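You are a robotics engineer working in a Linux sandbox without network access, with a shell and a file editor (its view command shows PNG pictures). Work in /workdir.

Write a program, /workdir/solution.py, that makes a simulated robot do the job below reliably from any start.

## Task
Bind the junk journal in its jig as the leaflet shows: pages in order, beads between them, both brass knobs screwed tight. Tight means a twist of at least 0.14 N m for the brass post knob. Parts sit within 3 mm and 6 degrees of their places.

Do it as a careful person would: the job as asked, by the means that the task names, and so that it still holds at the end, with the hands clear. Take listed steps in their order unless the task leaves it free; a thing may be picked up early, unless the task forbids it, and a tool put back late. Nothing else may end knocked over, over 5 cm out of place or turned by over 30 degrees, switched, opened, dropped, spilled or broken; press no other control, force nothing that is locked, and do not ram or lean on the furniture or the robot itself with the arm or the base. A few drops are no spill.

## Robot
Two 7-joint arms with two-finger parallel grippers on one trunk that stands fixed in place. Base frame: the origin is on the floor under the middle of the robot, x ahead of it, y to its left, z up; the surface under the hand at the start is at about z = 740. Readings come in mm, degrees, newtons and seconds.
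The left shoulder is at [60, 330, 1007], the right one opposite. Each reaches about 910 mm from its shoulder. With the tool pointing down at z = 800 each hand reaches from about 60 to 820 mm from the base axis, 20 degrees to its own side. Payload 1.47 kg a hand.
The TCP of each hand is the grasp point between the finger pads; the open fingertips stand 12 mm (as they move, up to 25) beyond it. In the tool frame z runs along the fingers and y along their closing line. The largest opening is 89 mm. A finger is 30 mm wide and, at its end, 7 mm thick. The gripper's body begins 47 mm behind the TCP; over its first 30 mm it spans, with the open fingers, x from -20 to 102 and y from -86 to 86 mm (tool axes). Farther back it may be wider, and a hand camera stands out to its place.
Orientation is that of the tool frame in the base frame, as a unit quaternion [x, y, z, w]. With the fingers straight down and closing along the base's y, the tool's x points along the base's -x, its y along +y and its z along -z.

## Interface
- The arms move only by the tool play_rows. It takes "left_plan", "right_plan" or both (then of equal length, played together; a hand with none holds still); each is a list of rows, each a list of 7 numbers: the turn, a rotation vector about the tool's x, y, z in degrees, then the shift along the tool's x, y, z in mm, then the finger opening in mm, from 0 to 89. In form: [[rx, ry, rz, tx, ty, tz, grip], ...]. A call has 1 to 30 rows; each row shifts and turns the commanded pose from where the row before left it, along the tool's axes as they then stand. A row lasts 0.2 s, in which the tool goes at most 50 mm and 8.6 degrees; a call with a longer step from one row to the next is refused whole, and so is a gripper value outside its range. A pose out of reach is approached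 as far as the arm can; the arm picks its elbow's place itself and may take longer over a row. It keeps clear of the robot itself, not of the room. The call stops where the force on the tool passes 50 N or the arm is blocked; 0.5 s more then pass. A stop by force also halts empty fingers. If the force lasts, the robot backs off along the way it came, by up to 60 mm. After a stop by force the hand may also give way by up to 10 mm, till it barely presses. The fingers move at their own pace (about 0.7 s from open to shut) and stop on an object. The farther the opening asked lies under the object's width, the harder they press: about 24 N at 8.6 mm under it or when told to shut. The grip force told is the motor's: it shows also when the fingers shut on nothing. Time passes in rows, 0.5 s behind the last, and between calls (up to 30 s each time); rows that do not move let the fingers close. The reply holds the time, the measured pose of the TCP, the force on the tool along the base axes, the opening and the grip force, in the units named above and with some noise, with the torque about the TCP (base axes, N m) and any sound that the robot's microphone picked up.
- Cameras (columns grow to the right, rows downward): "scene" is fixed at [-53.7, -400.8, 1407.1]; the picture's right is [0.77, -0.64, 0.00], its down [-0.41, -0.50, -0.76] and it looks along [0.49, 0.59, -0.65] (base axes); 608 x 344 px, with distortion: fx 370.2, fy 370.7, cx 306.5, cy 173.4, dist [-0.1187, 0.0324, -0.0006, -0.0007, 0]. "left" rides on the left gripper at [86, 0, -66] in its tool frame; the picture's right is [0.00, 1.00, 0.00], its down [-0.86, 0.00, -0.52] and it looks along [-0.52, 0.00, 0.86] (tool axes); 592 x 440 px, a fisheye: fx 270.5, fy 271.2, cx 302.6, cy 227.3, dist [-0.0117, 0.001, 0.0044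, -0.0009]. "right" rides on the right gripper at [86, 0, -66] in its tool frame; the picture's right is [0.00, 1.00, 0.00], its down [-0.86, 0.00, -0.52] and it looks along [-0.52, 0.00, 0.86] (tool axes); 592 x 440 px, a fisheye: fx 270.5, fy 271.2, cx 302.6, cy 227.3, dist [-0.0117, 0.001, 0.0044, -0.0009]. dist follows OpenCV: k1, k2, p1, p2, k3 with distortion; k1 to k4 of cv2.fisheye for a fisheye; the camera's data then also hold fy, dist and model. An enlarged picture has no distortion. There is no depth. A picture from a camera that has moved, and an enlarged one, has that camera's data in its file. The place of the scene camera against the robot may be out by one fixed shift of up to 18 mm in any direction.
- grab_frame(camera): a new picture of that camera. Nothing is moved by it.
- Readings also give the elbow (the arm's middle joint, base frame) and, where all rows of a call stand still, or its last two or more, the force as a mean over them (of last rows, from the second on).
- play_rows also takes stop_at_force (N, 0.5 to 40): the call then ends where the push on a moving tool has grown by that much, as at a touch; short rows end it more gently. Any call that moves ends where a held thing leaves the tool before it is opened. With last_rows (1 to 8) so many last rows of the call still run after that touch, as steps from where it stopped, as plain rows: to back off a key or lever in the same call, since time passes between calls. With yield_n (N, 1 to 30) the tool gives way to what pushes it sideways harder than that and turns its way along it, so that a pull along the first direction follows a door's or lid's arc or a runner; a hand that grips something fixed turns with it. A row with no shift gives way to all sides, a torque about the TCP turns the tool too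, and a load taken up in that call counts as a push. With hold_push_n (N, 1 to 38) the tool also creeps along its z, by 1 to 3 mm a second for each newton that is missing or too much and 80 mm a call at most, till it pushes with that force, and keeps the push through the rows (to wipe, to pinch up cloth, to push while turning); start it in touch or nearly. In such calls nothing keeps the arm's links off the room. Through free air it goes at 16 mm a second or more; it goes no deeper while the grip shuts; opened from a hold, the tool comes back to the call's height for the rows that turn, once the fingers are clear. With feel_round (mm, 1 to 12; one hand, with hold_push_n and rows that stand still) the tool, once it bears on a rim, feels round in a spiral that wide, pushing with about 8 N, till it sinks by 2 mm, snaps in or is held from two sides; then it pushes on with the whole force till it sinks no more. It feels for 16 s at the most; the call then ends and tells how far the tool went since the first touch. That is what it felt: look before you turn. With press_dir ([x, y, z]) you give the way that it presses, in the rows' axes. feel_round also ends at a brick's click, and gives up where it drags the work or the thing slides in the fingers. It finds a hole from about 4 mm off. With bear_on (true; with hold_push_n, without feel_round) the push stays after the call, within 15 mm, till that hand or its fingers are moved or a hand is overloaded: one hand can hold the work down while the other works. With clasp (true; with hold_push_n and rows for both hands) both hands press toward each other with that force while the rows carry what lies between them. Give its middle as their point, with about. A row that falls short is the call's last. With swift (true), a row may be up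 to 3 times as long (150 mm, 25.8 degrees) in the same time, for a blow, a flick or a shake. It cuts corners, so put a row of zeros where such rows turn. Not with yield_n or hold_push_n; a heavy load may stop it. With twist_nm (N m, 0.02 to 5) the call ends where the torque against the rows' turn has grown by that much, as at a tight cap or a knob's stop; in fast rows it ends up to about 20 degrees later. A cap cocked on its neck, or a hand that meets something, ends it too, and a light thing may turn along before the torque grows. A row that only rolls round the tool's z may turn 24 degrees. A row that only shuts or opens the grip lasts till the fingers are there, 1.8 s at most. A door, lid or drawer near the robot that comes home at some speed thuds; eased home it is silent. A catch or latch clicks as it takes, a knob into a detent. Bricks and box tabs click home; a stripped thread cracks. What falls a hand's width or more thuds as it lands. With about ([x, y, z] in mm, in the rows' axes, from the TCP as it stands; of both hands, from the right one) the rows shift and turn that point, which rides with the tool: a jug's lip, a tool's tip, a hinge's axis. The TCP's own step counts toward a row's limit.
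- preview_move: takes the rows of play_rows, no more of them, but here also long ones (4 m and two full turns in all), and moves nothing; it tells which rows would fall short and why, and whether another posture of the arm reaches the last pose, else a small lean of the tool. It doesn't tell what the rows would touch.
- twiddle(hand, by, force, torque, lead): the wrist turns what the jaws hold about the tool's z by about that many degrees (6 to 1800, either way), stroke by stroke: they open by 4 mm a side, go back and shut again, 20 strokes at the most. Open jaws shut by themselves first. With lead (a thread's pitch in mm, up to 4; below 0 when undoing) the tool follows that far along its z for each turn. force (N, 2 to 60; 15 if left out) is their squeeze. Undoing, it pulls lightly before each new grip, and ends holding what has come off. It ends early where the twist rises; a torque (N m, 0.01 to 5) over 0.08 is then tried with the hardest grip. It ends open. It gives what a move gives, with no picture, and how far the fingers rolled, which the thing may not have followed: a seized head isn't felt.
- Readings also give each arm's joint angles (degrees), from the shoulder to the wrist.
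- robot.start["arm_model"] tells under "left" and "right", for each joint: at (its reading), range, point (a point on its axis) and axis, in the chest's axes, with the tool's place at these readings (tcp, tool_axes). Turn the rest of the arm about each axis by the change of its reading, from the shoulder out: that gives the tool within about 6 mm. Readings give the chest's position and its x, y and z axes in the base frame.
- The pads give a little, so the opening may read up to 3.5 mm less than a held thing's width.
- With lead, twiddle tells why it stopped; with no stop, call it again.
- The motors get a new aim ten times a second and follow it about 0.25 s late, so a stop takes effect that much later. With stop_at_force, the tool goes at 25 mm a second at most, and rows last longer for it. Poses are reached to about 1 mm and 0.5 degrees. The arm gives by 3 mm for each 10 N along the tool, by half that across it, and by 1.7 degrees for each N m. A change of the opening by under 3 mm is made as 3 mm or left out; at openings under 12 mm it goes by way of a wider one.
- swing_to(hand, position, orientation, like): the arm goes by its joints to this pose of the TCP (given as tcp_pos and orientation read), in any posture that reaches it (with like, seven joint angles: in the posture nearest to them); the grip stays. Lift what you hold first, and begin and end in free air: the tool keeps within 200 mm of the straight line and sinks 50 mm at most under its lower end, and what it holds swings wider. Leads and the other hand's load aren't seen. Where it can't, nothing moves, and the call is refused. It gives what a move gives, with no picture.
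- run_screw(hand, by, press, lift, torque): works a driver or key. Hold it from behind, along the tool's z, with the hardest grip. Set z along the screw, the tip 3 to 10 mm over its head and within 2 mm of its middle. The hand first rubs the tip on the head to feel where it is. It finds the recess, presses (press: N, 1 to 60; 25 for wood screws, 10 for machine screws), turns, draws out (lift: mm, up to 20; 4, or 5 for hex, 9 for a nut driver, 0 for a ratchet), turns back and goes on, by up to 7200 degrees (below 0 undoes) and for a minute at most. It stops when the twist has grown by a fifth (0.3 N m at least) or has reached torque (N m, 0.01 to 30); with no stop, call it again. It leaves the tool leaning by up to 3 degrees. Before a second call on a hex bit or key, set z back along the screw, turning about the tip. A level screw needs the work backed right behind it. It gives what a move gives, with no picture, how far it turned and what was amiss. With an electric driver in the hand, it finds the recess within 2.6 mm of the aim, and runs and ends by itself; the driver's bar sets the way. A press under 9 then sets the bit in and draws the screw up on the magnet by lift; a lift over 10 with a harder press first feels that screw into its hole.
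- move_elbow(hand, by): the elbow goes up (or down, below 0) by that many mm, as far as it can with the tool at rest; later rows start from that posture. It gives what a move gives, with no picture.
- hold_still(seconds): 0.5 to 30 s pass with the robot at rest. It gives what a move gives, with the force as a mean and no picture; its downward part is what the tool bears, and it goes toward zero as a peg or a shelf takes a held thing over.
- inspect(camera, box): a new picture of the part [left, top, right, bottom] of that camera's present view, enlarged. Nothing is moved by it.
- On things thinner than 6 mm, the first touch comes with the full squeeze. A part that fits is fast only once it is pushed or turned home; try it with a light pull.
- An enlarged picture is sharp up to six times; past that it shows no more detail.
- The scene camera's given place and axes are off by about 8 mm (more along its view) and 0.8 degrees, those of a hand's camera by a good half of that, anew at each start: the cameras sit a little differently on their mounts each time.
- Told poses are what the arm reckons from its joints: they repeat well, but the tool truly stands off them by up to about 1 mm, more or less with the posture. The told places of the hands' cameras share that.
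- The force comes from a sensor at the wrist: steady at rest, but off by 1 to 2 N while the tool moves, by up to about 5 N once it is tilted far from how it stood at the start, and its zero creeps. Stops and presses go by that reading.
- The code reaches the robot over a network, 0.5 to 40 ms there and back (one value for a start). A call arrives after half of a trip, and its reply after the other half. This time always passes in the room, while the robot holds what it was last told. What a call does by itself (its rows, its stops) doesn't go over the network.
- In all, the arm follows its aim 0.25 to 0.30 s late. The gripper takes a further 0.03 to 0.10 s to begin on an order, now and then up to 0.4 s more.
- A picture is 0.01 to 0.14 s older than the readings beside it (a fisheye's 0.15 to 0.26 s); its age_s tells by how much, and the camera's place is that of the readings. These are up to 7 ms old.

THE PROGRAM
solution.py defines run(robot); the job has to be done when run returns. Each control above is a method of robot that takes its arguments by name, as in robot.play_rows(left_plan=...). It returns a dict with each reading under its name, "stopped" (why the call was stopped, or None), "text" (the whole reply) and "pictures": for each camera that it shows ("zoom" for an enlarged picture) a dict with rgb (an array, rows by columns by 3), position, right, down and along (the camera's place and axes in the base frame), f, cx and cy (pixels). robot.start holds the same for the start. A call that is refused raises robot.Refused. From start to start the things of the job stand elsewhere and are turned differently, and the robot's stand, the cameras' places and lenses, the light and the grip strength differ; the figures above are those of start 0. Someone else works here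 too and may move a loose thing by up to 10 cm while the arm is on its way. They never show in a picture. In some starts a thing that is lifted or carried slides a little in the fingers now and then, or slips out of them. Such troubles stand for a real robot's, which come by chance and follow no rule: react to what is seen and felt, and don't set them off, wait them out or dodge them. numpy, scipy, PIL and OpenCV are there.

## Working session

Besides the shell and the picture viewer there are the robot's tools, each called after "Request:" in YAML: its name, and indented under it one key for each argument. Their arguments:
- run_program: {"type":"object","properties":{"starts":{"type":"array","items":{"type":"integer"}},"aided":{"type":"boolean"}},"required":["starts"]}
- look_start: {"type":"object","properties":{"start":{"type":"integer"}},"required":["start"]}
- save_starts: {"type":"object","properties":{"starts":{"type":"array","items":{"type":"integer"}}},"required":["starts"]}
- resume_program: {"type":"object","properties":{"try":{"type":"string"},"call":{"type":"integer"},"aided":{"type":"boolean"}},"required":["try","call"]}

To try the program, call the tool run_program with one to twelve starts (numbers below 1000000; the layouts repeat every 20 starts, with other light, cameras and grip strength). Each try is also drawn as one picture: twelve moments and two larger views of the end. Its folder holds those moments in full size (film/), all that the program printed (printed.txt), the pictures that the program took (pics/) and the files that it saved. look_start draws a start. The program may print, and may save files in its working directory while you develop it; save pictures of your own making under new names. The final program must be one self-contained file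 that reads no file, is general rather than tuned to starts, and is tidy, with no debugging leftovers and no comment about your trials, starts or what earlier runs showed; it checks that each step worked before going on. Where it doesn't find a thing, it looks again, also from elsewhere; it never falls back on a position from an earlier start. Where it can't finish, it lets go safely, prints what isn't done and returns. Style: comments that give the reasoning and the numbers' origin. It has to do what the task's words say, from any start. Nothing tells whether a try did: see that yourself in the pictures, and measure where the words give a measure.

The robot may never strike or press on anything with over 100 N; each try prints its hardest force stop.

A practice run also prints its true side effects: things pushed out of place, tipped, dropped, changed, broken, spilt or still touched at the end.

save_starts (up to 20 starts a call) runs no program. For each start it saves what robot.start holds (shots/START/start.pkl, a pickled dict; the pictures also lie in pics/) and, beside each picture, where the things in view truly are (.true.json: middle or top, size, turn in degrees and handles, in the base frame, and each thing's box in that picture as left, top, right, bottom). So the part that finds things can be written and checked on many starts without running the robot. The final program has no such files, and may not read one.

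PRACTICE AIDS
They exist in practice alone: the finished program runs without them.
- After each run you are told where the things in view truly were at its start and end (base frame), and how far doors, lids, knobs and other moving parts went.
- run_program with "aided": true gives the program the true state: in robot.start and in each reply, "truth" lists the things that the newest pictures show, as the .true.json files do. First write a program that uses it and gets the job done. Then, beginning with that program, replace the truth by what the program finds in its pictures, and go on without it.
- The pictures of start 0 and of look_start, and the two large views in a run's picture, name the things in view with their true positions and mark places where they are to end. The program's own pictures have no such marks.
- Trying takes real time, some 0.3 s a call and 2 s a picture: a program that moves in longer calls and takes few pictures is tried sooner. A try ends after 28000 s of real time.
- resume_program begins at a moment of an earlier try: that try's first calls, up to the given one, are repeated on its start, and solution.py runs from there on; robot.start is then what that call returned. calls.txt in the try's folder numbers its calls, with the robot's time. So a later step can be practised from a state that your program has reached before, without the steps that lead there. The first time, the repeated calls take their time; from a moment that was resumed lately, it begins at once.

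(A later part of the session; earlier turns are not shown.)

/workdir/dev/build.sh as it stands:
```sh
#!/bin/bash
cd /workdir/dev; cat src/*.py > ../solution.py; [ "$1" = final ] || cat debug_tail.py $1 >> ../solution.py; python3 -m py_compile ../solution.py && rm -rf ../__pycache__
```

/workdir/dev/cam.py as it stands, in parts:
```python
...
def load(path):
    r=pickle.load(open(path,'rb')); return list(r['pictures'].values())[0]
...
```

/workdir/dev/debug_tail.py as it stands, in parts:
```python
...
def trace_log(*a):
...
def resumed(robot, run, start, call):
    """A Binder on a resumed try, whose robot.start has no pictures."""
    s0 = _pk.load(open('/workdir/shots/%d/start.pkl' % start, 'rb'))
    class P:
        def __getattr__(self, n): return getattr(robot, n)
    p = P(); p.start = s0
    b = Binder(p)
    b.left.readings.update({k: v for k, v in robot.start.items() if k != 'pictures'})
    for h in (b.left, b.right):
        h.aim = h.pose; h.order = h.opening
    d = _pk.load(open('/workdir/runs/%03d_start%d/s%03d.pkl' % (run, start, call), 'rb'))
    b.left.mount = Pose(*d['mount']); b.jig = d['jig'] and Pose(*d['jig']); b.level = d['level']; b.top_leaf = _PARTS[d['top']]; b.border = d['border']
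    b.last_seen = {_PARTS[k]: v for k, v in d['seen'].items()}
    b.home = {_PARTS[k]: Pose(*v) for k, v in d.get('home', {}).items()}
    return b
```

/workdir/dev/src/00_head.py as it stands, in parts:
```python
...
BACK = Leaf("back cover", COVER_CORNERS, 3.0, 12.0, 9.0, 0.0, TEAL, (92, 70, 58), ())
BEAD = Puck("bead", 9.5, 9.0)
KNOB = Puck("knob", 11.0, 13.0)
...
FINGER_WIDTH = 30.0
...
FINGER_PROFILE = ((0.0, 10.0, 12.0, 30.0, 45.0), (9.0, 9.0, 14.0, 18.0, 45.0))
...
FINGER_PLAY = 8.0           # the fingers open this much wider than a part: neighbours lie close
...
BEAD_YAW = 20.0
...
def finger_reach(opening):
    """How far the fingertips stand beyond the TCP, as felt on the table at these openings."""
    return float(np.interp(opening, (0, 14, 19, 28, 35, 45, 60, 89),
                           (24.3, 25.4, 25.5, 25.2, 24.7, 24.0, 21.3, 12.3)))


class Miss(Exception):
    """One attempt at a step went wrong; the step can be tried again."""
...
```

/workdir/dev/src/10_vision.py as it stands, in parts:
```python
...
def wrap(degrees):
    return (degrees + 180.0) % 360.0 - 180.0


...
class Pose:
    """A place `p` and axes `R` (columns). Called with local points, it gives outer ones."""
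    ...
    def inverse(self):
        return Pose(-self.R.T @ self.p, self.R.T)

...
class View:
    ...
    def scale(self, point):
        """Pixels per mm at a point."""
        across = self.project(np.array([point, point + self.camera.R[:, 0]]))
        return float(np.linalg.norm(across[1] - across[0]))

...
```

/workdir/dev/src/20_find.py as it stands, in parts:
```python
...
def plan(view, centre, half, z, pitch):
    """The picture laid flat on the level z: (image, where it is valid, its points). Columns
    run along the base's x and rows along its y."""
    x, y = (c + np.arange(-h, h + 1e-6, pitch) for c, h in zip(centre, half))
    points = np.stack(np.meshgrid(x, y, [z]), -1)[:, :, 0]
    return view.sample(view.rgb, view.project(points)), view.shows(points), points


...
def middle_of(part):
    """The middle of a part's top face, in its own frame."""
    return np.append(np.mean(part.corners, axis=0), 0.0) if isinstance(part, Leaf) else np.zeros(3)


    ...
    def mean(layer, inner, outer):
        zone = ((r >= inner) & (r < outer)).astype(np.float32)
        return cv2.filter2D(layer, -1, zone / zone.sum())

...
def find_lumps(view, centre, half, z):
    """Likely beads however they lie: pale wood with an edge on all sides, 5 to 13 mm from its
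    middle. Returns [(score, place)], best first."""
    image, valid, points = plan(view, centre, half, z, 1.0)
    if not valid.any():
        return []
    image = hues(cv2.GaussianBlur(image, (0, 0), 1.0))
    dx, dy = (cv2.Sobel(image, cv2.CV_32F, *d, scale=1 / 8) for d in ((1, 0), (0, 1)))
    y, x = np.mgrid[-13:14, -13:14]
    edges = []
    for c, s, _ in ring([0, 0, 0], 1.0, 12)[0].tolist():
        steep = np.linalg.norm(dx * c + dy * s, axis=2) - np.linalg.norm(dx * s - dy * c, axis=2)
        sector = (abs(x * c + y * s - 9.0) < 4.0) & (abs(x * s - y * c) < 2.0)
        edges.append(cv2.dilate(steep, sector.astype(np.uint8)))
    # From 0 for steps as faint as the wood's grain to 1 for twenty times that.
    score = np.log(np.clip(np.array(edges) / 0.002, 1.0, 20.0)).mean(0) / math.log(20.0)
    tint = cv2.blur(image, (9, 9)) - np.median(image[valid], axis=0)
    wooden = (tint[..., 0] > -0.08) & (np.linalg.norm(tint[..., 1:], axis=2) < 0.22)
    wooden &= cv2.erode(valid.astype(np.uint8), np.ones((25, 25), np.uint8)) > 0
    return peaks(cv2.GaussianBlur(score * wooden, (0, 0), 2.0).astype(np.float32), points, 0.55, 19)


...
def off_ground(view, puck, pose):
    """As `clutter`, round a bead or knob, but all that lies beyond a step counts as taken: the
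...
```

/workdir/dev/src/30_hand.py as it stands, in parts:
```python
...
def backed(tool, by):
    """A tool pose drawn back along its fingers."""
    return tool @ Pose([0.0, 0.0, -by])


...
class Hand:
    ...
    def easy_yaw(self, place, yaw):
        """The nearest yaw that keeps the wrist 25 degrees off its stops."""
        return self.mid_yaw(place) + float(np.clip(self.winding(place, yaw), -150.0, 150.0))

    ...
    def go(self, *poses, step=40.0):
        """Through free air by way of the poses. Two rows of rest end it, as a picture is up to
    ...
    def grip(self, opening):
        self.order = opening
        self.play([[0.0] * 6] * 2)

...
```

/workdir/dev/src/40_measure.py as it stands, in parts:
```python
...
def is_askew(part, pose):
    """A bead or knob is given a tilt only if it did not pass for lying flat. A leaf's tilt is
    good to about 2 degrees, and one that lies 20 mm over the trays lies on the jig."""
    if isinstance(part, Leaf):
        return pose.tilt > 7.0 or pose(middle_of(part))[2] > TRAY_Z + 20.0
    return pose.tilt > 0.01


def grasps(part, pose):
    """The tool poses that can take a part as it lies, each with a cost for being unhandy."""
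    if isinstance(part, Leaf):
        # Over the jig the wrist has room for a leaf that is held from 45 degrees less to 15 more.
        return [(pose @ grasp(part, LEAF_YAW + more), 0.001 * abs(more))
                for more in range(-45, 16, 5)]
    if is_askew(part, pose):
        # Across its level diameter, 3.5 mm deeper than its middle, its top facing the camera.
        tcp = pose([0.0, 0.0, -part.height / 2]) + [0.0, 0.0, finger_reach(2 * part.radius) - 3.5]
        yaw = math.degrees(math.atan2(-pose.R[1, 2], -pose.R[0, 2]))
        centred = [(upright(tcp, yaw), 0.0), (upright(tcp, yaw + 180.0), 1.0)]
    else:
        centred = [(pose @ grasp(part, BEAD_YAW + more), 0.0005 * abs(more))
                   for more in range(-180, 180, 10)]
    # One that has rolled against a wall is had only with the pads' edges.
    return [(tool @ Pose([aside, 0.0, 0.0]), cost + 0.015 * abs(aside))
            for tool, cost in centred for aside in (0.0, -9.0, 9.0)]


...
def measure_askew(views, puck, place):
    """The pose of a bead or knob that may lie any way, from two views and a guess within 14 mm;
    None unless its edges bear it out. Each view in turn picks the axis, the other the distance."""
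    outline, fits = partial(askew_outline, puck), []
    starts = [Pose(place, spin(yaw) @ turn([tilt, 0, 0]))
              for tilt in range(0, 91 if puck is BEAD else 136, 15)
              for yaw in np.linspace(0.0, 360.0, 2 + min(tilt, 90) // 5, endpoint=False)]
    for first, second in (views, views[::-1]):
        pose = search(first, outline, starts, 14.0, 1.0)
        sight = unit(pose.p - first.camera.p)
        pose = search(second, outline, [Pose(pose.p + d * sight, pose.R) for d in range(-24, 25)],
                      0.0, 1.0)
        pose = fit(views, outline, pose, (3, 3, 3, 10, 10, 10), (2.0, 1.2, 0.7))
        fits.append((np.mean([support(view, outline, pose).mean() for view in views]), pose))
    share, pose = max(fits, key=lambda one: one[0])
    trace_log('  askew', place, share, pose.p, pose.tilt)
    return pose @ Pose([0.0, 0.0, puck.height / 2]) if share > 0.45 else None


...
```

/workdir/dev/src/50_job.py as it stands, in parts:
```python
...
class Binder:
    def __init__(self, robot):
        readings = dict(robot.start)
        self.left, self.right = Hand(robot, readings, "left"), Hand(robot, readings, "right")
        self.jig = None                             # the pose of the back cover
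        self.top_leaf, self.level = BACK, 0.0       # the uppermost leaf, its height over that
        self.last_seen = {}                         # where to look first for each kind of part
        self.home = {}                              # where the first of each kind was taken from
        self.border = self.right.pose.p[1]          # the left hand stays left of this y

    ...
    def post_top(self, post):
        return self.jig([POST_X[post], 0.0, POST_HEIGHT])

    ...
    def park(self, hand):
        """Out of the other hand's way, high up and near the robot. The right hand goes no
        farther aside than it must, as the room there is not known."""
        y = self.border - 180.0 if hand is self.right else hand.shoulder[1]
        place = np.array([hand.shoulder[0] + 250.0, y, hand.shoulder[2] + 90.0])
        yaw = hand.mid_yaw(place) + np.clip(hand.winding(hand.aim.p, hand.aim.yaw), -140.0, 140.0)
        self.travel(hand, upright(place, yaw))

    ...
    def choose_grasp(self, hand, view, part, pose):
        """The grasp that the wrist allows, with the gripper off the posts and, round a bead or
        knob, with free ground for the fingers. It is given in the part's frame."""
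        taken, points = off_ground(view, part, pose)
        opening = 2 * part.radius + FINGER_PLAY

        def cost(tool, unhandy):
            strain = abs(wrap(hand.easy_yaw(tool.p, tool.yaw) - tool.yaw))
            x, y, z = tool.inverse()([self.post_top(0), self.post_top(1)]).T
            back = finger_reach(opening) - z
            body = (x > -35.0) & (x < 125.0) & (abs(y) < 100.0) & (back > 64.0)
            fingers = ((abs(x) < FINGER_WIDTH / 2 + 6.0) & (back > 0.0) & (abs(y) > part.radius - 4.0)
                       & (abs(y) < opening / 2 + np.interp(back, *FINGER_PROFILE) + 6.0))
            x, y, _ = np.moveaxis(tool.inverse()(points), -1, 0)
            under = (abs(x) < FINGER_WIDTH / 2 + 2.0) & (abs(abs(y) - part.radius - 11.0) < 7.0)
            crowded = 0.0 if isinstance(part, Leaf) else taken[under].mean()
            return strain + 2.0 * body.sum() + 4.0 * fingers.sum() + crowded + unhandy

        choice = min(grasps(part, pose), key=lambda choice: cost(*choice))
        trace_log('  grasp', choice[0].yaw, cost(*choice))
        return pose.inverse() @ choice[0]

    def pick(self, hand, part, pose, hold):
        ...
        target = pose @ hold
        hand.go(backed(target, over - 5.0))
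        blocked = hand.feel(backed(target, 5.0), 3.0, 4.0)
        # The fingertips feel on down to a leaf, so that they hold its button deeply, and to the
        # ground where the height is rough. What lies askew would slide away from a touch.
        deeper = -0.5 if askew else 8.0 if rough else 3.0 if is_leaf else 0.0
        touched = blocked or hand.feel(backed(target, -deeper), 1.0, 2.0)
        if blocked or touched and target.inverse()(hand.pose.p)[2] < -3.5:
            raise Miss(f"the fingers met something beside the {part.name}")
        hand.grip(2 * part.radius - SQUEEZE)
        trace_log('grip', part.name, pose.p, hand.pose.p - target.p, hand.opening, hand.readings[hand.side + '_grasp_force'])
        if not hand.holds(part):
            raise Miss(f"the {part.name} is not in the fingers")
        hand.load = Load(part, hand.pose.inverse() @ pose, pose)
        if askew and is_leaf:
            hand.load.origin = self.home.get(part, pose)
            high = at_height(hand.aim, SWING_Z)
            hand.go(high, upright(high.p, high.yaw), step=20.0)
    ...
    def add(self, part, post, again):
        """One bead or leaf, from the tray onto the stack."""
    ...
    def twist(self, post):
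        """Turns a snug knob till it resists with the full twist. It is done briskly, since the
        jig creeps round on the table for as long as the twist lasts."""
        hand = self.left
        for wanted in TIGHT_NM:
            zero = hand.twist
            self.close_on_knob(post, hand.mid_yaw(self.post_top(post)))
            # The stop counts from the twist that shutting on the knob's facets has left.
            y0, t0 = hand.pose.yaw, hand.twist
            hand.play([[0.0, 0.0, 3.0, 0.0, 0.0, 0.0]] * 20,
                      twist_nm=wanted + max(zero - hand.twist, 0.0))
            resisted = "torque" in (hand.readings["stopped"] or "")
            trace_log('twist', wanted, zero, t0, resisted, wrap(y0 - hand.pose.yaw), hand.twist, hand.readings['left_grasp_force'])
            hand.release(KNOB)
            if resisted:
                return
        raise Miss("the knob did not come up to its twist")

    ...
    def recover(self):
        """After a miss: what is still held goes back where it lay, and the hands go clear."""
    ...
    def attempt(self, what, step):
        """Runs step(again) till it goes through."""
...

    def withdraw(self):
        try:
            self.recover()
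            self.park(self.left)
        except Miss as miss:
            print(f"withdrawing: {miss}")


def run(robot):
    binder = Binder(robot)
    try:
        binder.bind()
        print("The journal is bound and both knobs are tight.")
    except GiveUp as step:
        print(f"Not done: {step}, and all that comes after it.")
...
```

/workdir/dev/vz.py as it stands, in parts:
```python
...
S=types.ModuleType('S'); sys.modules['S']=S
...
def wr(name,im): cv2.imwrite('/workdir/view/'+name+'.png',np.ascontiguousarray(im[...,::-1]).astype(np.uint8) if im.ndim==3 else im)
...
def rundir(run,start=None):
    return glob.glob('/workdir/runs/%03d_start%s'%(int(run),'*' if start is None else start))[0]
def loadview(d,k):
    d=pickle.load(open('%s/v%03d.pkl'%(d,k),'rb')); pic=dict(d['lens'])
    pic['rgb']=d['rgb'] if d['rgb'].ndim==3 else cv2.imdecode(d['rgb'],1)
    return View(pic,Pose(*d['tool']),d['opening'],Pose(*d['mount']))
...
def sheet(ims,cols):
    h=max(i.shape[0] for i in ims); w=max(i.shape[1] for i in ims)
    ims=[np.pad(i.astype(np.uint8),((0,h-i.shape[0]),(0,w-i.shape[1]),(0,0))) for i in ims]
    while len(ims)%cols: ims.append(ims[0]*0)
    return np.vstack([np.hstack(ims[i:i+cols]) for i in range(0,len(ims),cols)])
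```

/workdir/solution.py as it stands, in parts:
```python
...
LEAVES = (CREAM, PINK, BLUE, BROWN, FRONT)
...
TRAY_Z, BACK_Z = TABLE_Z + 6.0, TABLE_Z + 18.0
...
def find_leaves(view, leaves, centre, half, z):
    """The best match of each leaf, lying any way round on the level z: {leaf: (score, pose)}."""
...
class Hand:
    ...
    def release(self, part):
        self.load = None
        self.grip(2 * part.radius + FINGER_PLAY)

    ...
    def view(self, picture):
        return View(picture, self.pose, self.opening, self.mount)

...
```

```bash
cd /workdir/dev; cat > t_grasp.py <<'EOF'
from vz import *
import re
sh=np.array([60,330,1007.])
def strain(tool):
    a=tool.p-sh; mid=math.degrees(math.atan2(a[1],a[0]))+168
    w=wrap(tool.yaw-mid); return max(0,abs(w)-150)
cases=[]
for d in sorted(glob.glob('/workdir/runs/04[67]_*'))+[rundir(52,19)]:
    L=open(d+'/log.txt').read().split('\n'); g=None; picks=[]
    for l in L:
        m=re.match(r'#(\d+)\s+guess (bead|knob)',l)
        if m: g=int(m[1])
        m=re.match(r'#(\d+) grip (bead|knob) \[([^\]]*)\]',l)
        if m: picks.append((g,BEAD if m[2]=='bead' else KNOB,np.array(m[3].split(),float)))
    for i,(g,part,p) in enumerate(picks):
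        others=[(q,pp) for _,pp,q in picks[i+1:] if np.linalg.norm(q-p)>15 and np.linalg.norm(q-p)<60]
        if '052' in d and i>2: break
        if others: cases.append((d,g,part,p,others))
print(len(cases))
maps=[]
for d,g,part,p,others in cases:
    v=loadview(d,g); maps.append(off_ground(v,part,Pose(p)))
def clearance(tool,part,others):
    best=99
    for q,pp in others:
        x,y,_=tool.inverse()(q); t=7 if pp is BEAD else 11
        lo=part.radius+4
        dx=max(abs(x)-15,0); dy=max(lo-abs(y),abs(y)-lo-t,0)
        best=min(best,math.hypot(dx,dy)-pp.radius)
    return best
def old(taken,points,tool,part,p):
    x,y,_=np.moveaxis(tool.inverse()(points),-1,0)
    return taken[(abs(x)<17)&(abs(abs(y)-part.radius-11)<7)].mean()
def new(soft,k,own=5.0,t=4.0):
    def f(taken,points,tool,part,p):
        P=points[taken&(np.linalg.norm((points-p)[...,:2],axis=-1)>part.radius+own)]
        x,y,_=tool.inverse()(P).T
        d=np.maximum(abs(x)-15,abs(abs(y)-part.radius-4-t)-t)
        return k*np.exp(-np.maximum(d,-2)/soft).sum()
    return f
for name,f in [('old',old)]+[(str((s,k,o)),new(s,k,o)) for s in (1.5,2.5) for k in (0.002,0.005) for o in (0,5,7)]:
    cl=[];asides=0;yaws=[]
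    for (d,g,part,p,others),(taken,points) in zip(cases,maps):
        tool,u=min(grasps(part,Pose(p)),key=lambda c: strain(c[0])+c[1]+f(taken,points,c[0],part,p))
        cl.append(clearance(tool,part,others)); asides+=np.linalg.norm((tool.p-p)[:2])>5; yaws.append(abs(wrap(tool.yaw-BEAD_YAW)))
    print(name,np.sort(cl)[:10].round(1),'asides',asides,'yaw off',np.mean(yaws).round(0))
best=[max(clearance(t,part,others) for t,u in grasps(part,Pose(p))[::3]) for d,g,part,p,others in cases]
print('best possible',np.sort(best)[:10].round(1))
EOF
python3 t_grasp.py
```

```text
108
old [-6.8 -4.6 -3.1 -0.7 -0.1  0.3  0.6  0.7  0.8  1.2] asides 0 yaw off 14.0
(1.5, 0.002, 0) [-6.8 -2.1 -1.1 -0.7 -0.1  0.3  0.6  0.7  0.8  1.2] asides 0 yaw off 15.0
(1.5, 0.002, 5) [-6.8 -4.2 -3.1 -2.4 -2.1 -0.7 -0.1  0.7  1.2  1.8] asides 0 yaw off 12.0
(1.5, 0.002, 7) [-9.5 -6.8 -2.4 -0.1  0.5  0.7  0.7  1.2  1.8  3. ] asides 0 yaw off 7.0
(1.5, 0.005, 0) [-6.8 -2.1 -0.7 -0.1  0.   0.1  0.3  0.7  1.2  1.5] asides 0 yaw off 25.0
(1.5, 0.005, 5) [-6.8 -2.7 -2.1 -1.1 -0.7  0.   0.3  0.7  0.8  1.2] asides 0 yaw off 18.0
(1.5, 0.005, 7) [-9.5 -6.8 -2.4 -2.1  0.   0.3  0.5  0.7  1.2  3. ] asides 0 yaw off 10.0
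(2.5, 0.002, 0) [-6.8 -2.1 -1.1 -1.1  0.   0.3  0.7  1.2  1.8  3. ] asides 0 yaw off 14.0
(2.5, 0.002, 5) [-6.8 -4.2 -3.1 -2.4 -2.1  0.   0.3  0.7  1.2  1.8] asides 0 yaw off 10.0
(2.5, 0.002, 7) [-9.5 -6.8 -2.4  0.   0.3  0.5  0.7  0.7  1.2  1.8] asides 0 yaw off 6.0
(2.5, 0.005, 0) [-6.8 -3.4 -2.1 -0.7 -0.5  0.   0.3  0.7  1.2  1.5] asides 0 yaw off 26.0
(2.5, 0.005, 5) [-6.8 -2.7 -2.1 -1.1 -0.7 -0.1  0.   0.3  0.7  1.2] asides 0 yaw off 17.0
(2.5, 0.005, 7) [-9.5 -6.8 -2.4 -2.1  0.   0.3  0.5  0.7  1.2  1.8] asides 0 yaw off 9.0
best possible [-0.1  3.5  3.5  3.6  3.9  4.2  7.2  9.5 10.4 14.1]
```

```bash
cd /workdir/dev; python3 - <<'EOF'
src=open('t_grasp.py').read().split("for name,f in")[0]
exec(src)
res=[]
for (d,g,part,p,others),(taken,points) in zip(cases,maps):
    tool,u=min(grasps(part,Pose(p)),key=lambda c: strain(c[0])+c[1]+old(taken,points,c[0],part,p))
    res.append((clearance(tool,part,others),d,g,part,p,others,taken,points,tool))
res.sort(key=lambda r:r[0]); ims=[]
for cl,d,g,part,p,others,taken,points,tool in res[:10]:
    v=loadview(d,g); im,valid,pts=plan(v,p,(44,44),p[2]-part.height/2,0.3)
    t=cv2.resize(taken.astype(np.uint8),im.shape[1::-1],interpolation=cv2.INTER_NEAREST)>0
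    im=im*1.5; im[t,0]+=50
    x,y,_=np.moveaxis(tool.inverse()(pts),-1,0)
    im[(abs(x)<15)&(abs(abs(y)-part.radius-7.5)<3.5),2]+=90
    for q,pp in others: im[abs(np.linalg.norm((pts-q)[...,:2],axis=-1)-pp.radius)<0.3]=(0,255,0)
    ims.append(im.clip(0,255)); print(round(cl,1),d[-11:],g,p,round(tool.yaw))
wr('a',sheet(ims,5))
EOF
```

```text
108
-6.8 047_start10 118 [319.76 -93.58 754.92] 20
-4.6 047_start10 317 [ 311.01 -108.21  754.92] 90
-3.1 /047_start9 206 [ 369.91 -245.93  754.93] 60
-0.7 /047_start9 518 [ 487.01 -187.03  760.1 ] 90
-0.1 052_start19 147 [300.36  24.21 755.36] -10
0.3 047_start18 64 [ 321.79 -143.93  755.33] 10
0.6 /047_start9 331 [ 370.06 -297.52  755.03] 70
0.7 /047_start9 229 [ 421.75 -245.69  754.43] 20
0.8 047_start16 481 [ 538.64 -169.47  760.05] 0
1.2 052_start19 73 [321.67  60.25 755.4 ] 20
```

View /workdir/view/a.png

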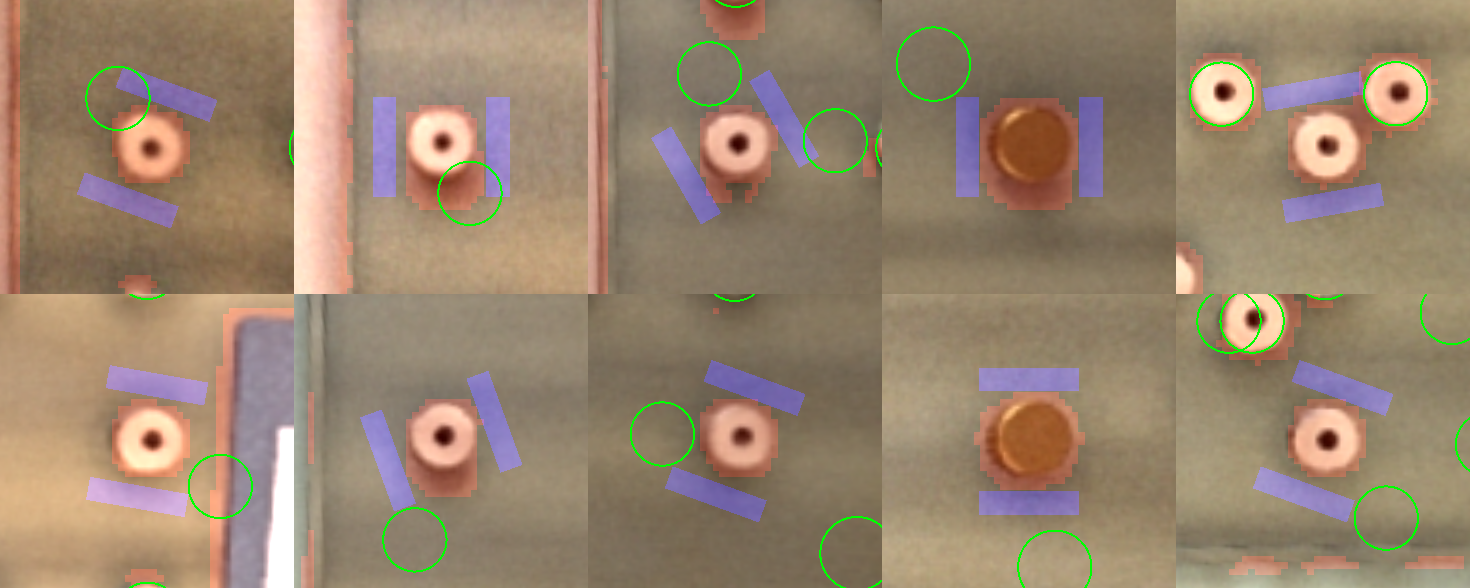

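```bash
cd /workdir/dev; cp -r src /workdir/src_ctx3; python3 - <<'EOF'
import re
def sub(f,a,b):
    s=open(f).read(); assert s.count(a)==1,(f,a,s.count(a)); open(f,'w').write(s.replace(a,b))
sub('src/20_find.py',"np.log(np.clip(np.array(edges) / 0.002, 1.0, 20.0)).mean(0) / math.log(20.0)",
    "np.log(np.clip(edges, 0.002, 0.04) / 0.002).mean(0) / math.log(20.0)")
sub('src/40_measure.py',"""    if is_askew(part, pose):
        # Across its level""","""    # One that has come to lie against something is had only with the pads' edges.
    shifts = [np.array([aside, 0.0, 0.0]) for aside in (0.0, -9.0, 9.0)]
    if is_askew(part, pose):
        shifts = [shift + [0.0, across, 0.0] for shift in shifts for across in (0.0, -3.0, 3.0)]
        # Across its level""")
sub('src/40_measure.py',"""    # One that has rolled against a wall is had only with the pads' edges.
    return [(tool @ Pose([aside, 0.0, 0.0]), cost + 0.015 * abs(aside))
            for tool, cost in centred for aside in (0.0, -9.0, 9.0)]
""","""    return [(tool @ Pose(shift), cost + 0.015 * abs(shift).sum())
            for tool, cost in centred for shift in shifts]
""")
sub('src/40_measure.py',"""    return pose @ Pose([0.0, 0.0, puck.height / 2]) if share > 0.45 else None
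""","""    # Between leaning and standing on its rim it can hardly rest, so that needs better proof.
    least = 0.75 if 38.0 < pose.tilt < 80.0 else 0.45
    return pose @ Pose([0.0, 0.0, puck.height / 2]) if share > least else None
""")
sub('src/50_job.py',"""        self.border = self.right""","""        self.blocked = []                           # grasps on which the fingers met something
        self.border = self.right""")
sub('src/50_job.py',"""        opening = 2 * part.radius + FINGER_PLAY

        def cost(tool, unhandy):
            strain = abs(wrap(hand.easy_yaw(tool.p, tool.yaw) - tool.yaw))
            x, y, z = tool.inverse()([self.post_top(0), self.post_top(1)]).T
            back = finger_reach(opening) - z
            body = (x > -35.0) & (x < 125.0) & (abs(y) < 100.0) & (back > 64.0)
            fingers = ((abs(x) < FINGER_WIDTH / 2 + 6.0) & (back > 0.0) & (abs(y) > part.radius - 4.0)
                       & (abs(y) < opening / 2 + np.interp(back, *FINGER_PROFILE) + 6.0))
            x, y, _ = np.moveaxis(tool.inverse()(points), -1, 0)
            under = (abs(x) < FINGER_WIDTH / 2 + 2.0) & (abs(abs(y) - part.radius - 11.0) < 7.0)
            crowded = 0.0 if isinstance(part, Leaf) else taken[under].mean()
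            return strain + 2.0 * body.sum() + 4.0 * fingers.sum() + crowded + unhandy
""","""        half = part.radius + FINGER_PLAY / 2

        def crowding(tool):
            \"\"\"The taken share of the ground under the fingertips, and less so of that round it.\"\"\"
            x, y, _ = np.moveaxis(abs(tool.inverse()(points)), -1, 0)
            under = (x < FINGER_WIDTH / 2) & (y > half + 1.5) & (y < half + 7.0)
            around = (x < FINGER_WIDTH / 2 + 2.0) & (y > half) & (y < half + 14.0)
            return 3.0 * taken[under].mean() + taken[around].mean()

        def fouling(tool):
            \"\"\"A price for each post that reaches into the gripper's body or into a finger.\"\"\"
            x, y, z = tool.inverse()([self.post_top(0), self.post_top(1)]).T
            back = finger_reach(2 * half) - z
            body = (x > -35.0) & (x < 125.0) & (abs(y) < 100.0) & (back > 64.0)
            fingers = ((abs(x) < FINGER_WIDTH / 2 + 6.0) & (back > 0.0) & (abs(y) > half - 8.0)
                       & (abs(y) < half + np.interp(back, *FINGER_PROFILE) + 6.0))
            return 2.0 * body.sum() + 4.0 * fingers.sum()

        def cost(tool, unhandy):
            strain = abs(wrap(hand.easy_yaw(tool.p, tool.yaw) - tool.yaw))
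            tried = sum(np.linalg.norm(off.p[:2]) < 2.5 and abs(off.R[1, 1]) > 0.95
                        for off in (tool.inverse() @ other for other in self.blocked))
            crowded = 0.0 if isinstance(part, Leaf) else crowding(tool)
            return strain + fouling(tool) + crowded + 0.5 * tried + unhandy
""")
sub('src/50_job.py',"""            raise Miss(f"the fingers met something beside the {part.name}")
        hand.grip(""","""            self.blocked.append(target)
            raise Miss(f"the fingers met something beside the {part.name}")
        if is_leaf and not touched:
            hand.go(backed(target, 1.0))            # it gave way: its button overhangs an edge
        hand.grip(""")
sub('debug_tail.py',"    b.home =","    b.blocked = []\n    b.home =")
EOF
cat > t.py <<'EOF'
from vz import *
import types
def choose(d,s,k,part,pose,blocked=()):
    D=pickle.load(open(d+'/s%03d.pkl'%s,'rb'))
    b=Binder.__new__(Binder); b.jig=Pose(*D['jig']); b.blocked=list(blocked)
    h=Hand.__new__(Hand); h.shoulder=np.array([60,330,1007.]); h.side='left'; h.readings={'left_joint angles':[0]*7}
    hold=b.choose_grasp(h,loadview(d,k),part,pose); t=pose@hold
    print(d[-10:],k,(t.p-pose([0,0,-4.5])).round(1),round(t.yaw)); return t
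S.trace_log=lambda *a: print(*[np.round(x,2) if isinstance(x,(np.ndarray,float)) else x for x in a])
d=rundir(52,19); bl=[]
for i in range(4): bl.append(choose(d,95,97,BEAD,Pose([300.4,24.2,755.3]),bl))
for st,s,k in ((12,742,789),(0,808,905)):
    d=rundir(52,st); have=sorted(int(v.split('/v')[-1][:-4]) for v in glob.glob(d+'/v[0-9]*.pkl')); ks=[j for j in have if j<=k]
    wide=[j for j in ks if loadview(d,j).lens.get('model')=='fisheye'][-1]
    pose=measure_askew([loadview(d,j) for j in ks[-2:]],BEAD,np.array([345.17,129.14,752.] if st==12 else [339.3,139.6,752.]))
    bl=[]
    for i in range(4): bl.append(choose(d,s,wide,BEAD,pose,bl))
EOF
python3 t.py; cat >> t_grasp.py <<'EOF'
def newer(taken,points,tool,part,p):
    half=part.radius+4
    x, y, _ = np.moveaxis(abs(tool.inverse()(points)), -1, 0)
    under = (x < 15) & (y > half + 1.5) & (y < half + 7.0)
    around = (x < 17) & (y > half) & (y < half + 14.0)
    return 3.0 * taken[under].mean() + taken[around].mean()
asides=0;yaws=[]
for (d,g,part,p,others),(taken,points) in zip(cases,maps):
    tool,u=min(grasps(part,Pose(p)),key=lambda c: strain(c[0])+c[1]+newer(taken,points,c[0],part,p))
    asides+=np.linalg.norm((tool.p-p)[:2])>5; yaws.append(abs(wrap(tool.yaw-BEAD_YAW)))
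print('newer',asides,np.mean(yaws))
EOF
sed -i 's/^for name,f in .*/for name,f in []:/' t_grasp.py; python3 t_grasp.py
```

```text
  grasp -10.0 0.1
52_start19 97 [ 0.   0.  21.8] -10
  grasp 120.0 0.14
52_start19 97 [ 0.   0.  21.8] 120
  grasp -30.0 0.18
52_start19 97 [ 7.8 -4.5 21.8] -30
  grasp -30.0 0.22
52_start19 97 [ 0.   0.  21.8] -30
  askew [345.17 129.14 752.  ] 0.79 [344.77 131.93 748.46] 88.87
  grasp -172.75 0.23
52_start12 779 [-9.3  1.8 22. ] -173
  grasp -172.75 0.34
52_start12 779 [-8.9 -1.1 22. ] -173
  grasp -172.75 0.45
52_start12 779 [-0.4  3.  22. ] -173
  grasp -172.75 0.7
52_start12 779 [ 0.  0. 22.] -173
  askew [339.3 139.6 752. ] 0.63 [339.73 139.71 748.96] 86.31
  grasp -92.79 0.99
052_start0 897 [-3.4 -8.8 22. ] -93
  grasp -92.79 0.99
052_start0 897 [ 2.6 -9.1 22. ] -93
  grasp -92.79 1.0
052_start0 897 [-0.4 -9.  22. ] -93
  grasp -92.79 1.29
052_start0 897 [-3.   0.1 22. ] -93
108
best possible [-0.1  3.5  3.5  3.6  3.9  4.2  7.2  9.5 10.4 14.1]
newer 0 16.01851851851852
```

```bash
cd /workdir/dev; ls ../shots; ls ../shots/9; python3 - <<'EOF'
import json,glob
f=sorted(glob.glob('/workdir/shots/9/**/*.true.json',recursive=True)); print(f)
T=json.load(open(f[0])); T=T if isinstance(T,list) else T['things']
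for t in T:
    if 'bead' not in t['name']: print(t)
EOF
```

```text
0
1
10
11
12
13
14
15
16
17
18
19
2
3
4
5
6
7
8
9
pics
start.pkl
['/workdir/shots/9/pics/000_left.true.json', '/workdir/shots/9/pics/000_right.true.json', '/workdir/shots/9/pics/000_scene.true.json']
{'name': 'cream journal page', 'centre': [545.0, 262.0, 751.0], 'size': [134.0, 99.0, 11.0], 'yaw': -87.0, 'tilt': 0, 'foot_top_z': [746.0, 757.0], 'box': [406, 155, 480, 214]}
{'name': 'pink journal page', 'centre': [409.0, 405.0, 751.0], 'size': [134.0, 99.0, 11.0], 'yaw': -87.0, 'tilt': 0, 'foot_top_z': [746.0, 757.0], 'box': [475, 87, 547, 161]}
{'name': 'blue journal page', 'centre': [537.0, 412.0, 751.0], 'size': [134.0, 99.0, 11.0], 'yaw': -87.0, 'tilt': 0, 'foot_top_z': [746.0, 757.0], 'box': [470, 157, 531, 212]}
{'name': 'brown journal page', 'centre': [417.0, 255.0, 751.0], 'size': [134.0, 99.0, 11.0], 'yaw': -87.0, 'tilt': 0, 'foot_top_z': [746.0, 757.0], 'box': [408, 79, 494, 155]}
{'name': 'front cover', 'centre': [535.0, -145.0, 753.0], 'size': [140.0, 105.0, 14.0], 'yaw': -90.0, 'tilt': 0, 'foot_top_z': [746.0, 760.0], 'box': [171, 148, 259, 209]}
{'name': 'brass post knob', 'centre': [505.0, -270.0, 752.0], 'size': [22.0, 22.0, 13.0], 'yaw': 90.0, 'tilt': 0, 'foot_top_z': [746.0, 759.0], 'box': [141, 162, 155, 178]}
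```

```bash
cd /workdir/dev; cat > t.py <<'EOF'
from vz import *
import json
ims=[]
for st in [0]+list(range(9,20)):
    d=(glob.glob('/workdir/runs/047_start%d'%st)+glob.glob('/workdir/runs/05[12]_start%d'%st))[0]
    D=pickle.load(open(sorted(glob.glob(d+'/s[0-9]*.pkl'))[4],'rb')); jig=Pose(*D['jig'])
    c=jig(middle_of(BACK))+[205,0,0]; c[2]=741
    best=None
    for f in sorted(glob.glob(d+'/v[0-9]*.pkl'))[:110]:
        v=loadview(d,int(f.split('/v')[-1][:-4]))
        if v.lens.get('model')!='fisheye': continue
        im,valid,pts=plan(v,c,(110,140),741,4.0)
        s=valid.mean()**4*v.scale(c)
        if best is None or s>best[0]: best=(s,v)
    im,valid,pts=plan(best[1],c,(110,140),741,0.75)
    im=np.ascontiguousarray(np.transpose(im,(1,0,2))[::-1,::-1]*(150/np.median(im))).clip(0,255).astype(np.uint8)
    cv2.putText(im,str(st),(4,20),0,0.7,(255,0,0),2); ims.append(im)
wr('a',sheet(ims,4))
EOF
python3 t.py
```

```text
Traceback (most recent call last):
  File "/workdir/dev/t.py", line 6, in <module>
    D=pickle.load(open(sorted(glob.glob(d+'/s[0-9]*.pkl'))[4],'rb')); jig=Pose(*D['jig'])
                       ~~~~~~~~~~~~~~~~~~~~~~~~~~~~~~~~~~~^^^
IndexError: list index out of range
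```

View /workdir/view/a.png

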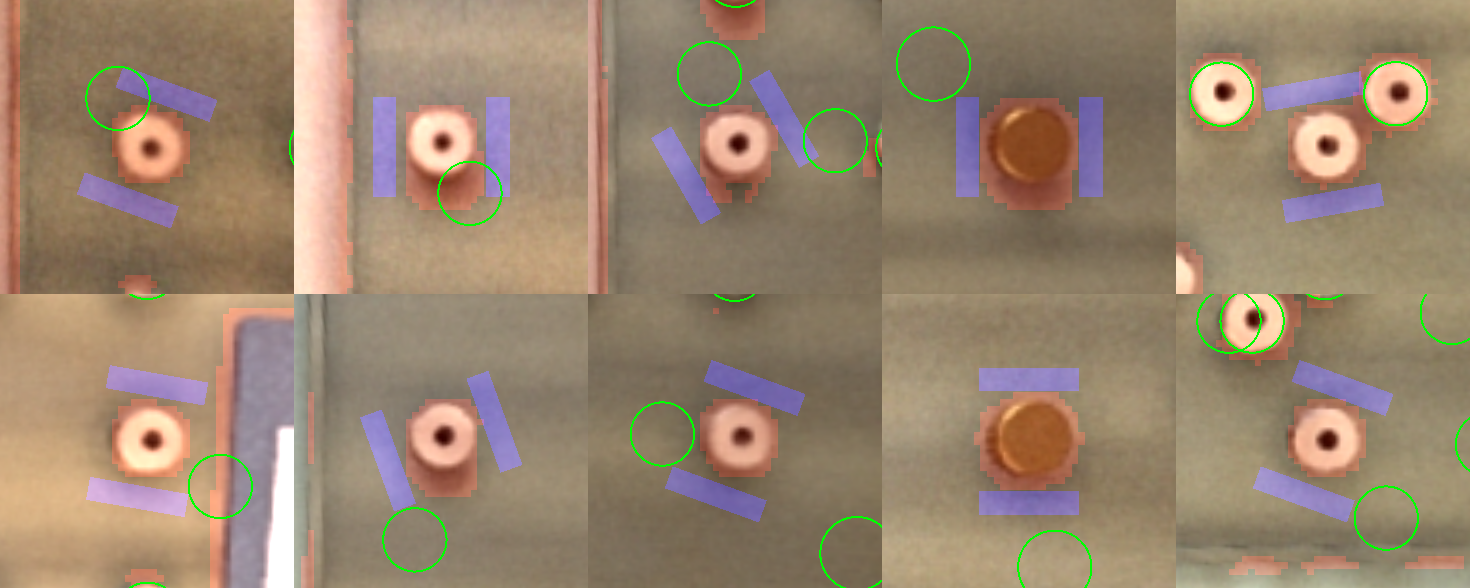

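```bash
cd /workdir/dev; sed -i "s#^    d=(glob.*#    d=[x for x in glob.glob('/workdir/runs/047_start%d'%st)+glob.glob('/workdir/runs/05[12]_start%d'%st) if len(glob.glob(x+'/s[0-9]*.pkl'))>4]\n    if not d: print('none',st); continue\n    d=d[0]#" t.py; python3 t.py
```

```text
none 14
```

View /workdir/view/a.png

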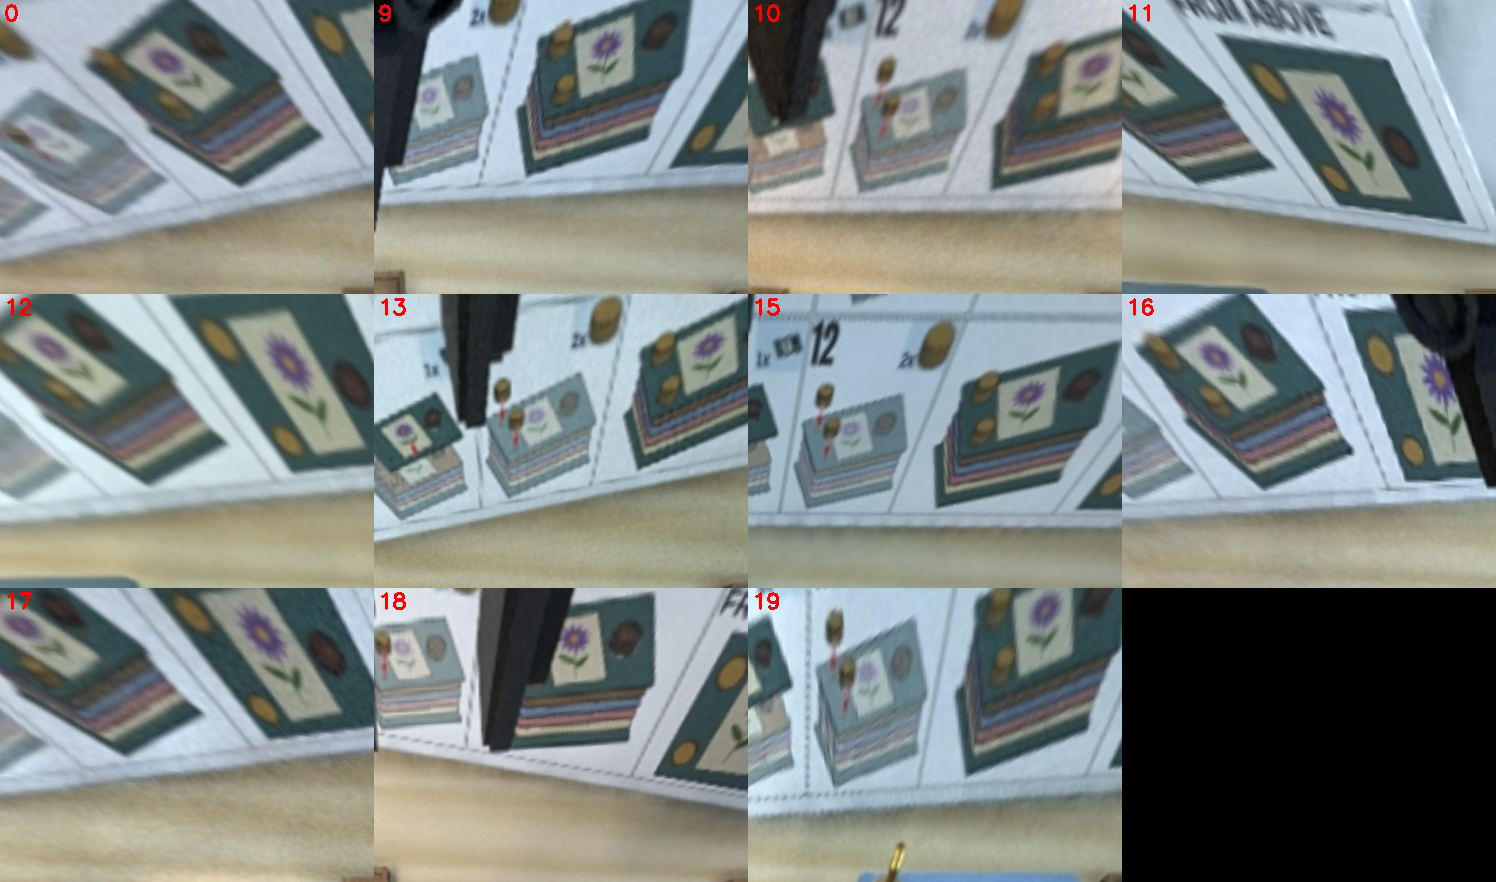

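```bash
cd /workdir/dev; python3 - <<'EOF'
def sub(f,a,b):
    s=open(f).read(); assert s.count(a)==1,(f,a,s.count(a)); open(f,'w').write(s.replace(a,b))
J='src/50_job.py'
sub(J,"""            y0, t0 = hand.pose.yaw, hand.twist
""","""            trace_log('before', hand.pose.yaw, hand.twist)
""")
sub(J,"wanted, zero, t0, resisted, wrap(y0 - hand.pose.yaw), hand.twist","wanted, zero, resisted, hand.pose.yaw, hand.twist")
sub(J,"""    def withdraw(self):
        try:
            self.recover()
            self.park(self.left)
        except Miss as miss:
            print(f"withdrawing: {miss}")
""","""    def withdraw(self):
        \"\"\"Leaves the hands empty and clear. A load that cannot be put back has been stopped
        by something, so it is let go of there.\"\"\"
        for _ in range(3):
            try:
                self.recover()
                return self.park(self.left)
            except Miss as miss:
                print(f"withdrawing: {miss}")
            for hand in (self.left, self.right):
                if hand.load:
                    with suppress(Miss):
                        hand.release(hand.load.part)
""")
EOF
cat > build.sh <<'EOF'
#!/bin/bash
cd /workdir/dev
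if [ "$1" = final ]; then cat src/*.py | grep -v "trace_log(" | sed -e :a -e '/^\n*$/{$d;N;ba' -e '}' > ../solution.py
else cat src/*.py debug_tail.py $1 > ../solution.py; fi
python3 -m py_compile ../solution.py && rm -rf ../__pycache__
EOF
./build.sh final; wc ../solution.py; awk 'length>100{print FILENAME": "FNR": "$0}' ../solution.py; python3 -m pyflakes ../solution.py 2>&1 | head; python3 - <<'EOF'
import ast,re
s=open('/workdir/solution.py').read(); t=ast.parse(s)
names=set()
for n in ast.walk(t):
    if isinstance(n,(ast.FunctionDef,ast.ClassDef)): names.add(n.name)
    if isinstance(n,ast.Name) and isinstance(n.ctx,ast.Store): names.add(n.id)
print([n for n in names if len(re.findall(r'\b'+n+r'\b',s))<2])
# locals that are stored but never read
for f in ast.walk(t):
    if isinstance(f,ast.FunctionDef):
        st={n.id for n in ast.walk(f) if isinstance(n,ast.Name) and isinstance(n.ctx,ast.Store)}|{a.arg for a in f.args.args}
        ld={n.id for n in ast.walk(f) if isinstance(n,ast.Name) and isinstance(n.ctx,ast.Load)}
        if st-ld-{'_','self'}: print(f.name,st-ld-{'_','self'})
EOF
```

```text
 1704 10564 83341 ../solution.py
../solution.py: 1169:         found = find_leaves(view, (*LEAVES, BACK), view.tool.p, np.array([260.0, 600.0]), TRAY_Z + 4)
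../solution.py: 1674:                 self.attempt(f"bead {post + 1} under the {leaf.name}", partial(self.add, BEAD, post))
python3.13: No module named pyflakes
['__call__', '__matmul__']
```

```bash
cd /workdir/dev; python3 - <<'EOF'
def sub(f,a,b):
    s=open(f).read(); assert s.count(a)==1,(f,a,s.count(a)); open(f,'w').write(s.replace(a,b))
J='src/50_job.py'
sub(J,"""        found = find_leaves(view, (*LEAVES, BACK), view.tool.p, np.array([260.0, 600.0]), TRAY_Z + 4)
""","""        half = np.array([260.0, 600.0])
        found = find_leaves(view, (*LEAVES, BACK), view.tool.p, half, TRAY_Z + 4.0)
""")
sub(J,"""                self.attempt(f"bead {post + 1} under the {leaf.name}", partial(self.add, BEAD, post))
""","""                self.attempt(f"bead {post + 1} under the {leaf.name}",
                             partial(self.add, BEAD, post))
""")
EOF
./build.sh; tail -3 ../solution.py; df -h /workdir | tail -1
```

```text
    b.blocked = []
    b.home = {_PARTS[k]: Pose(*v) for k, v in d.get('home', {}).items()}
    return b
/dev/vda        252G  8.6G   73G  11% /
```

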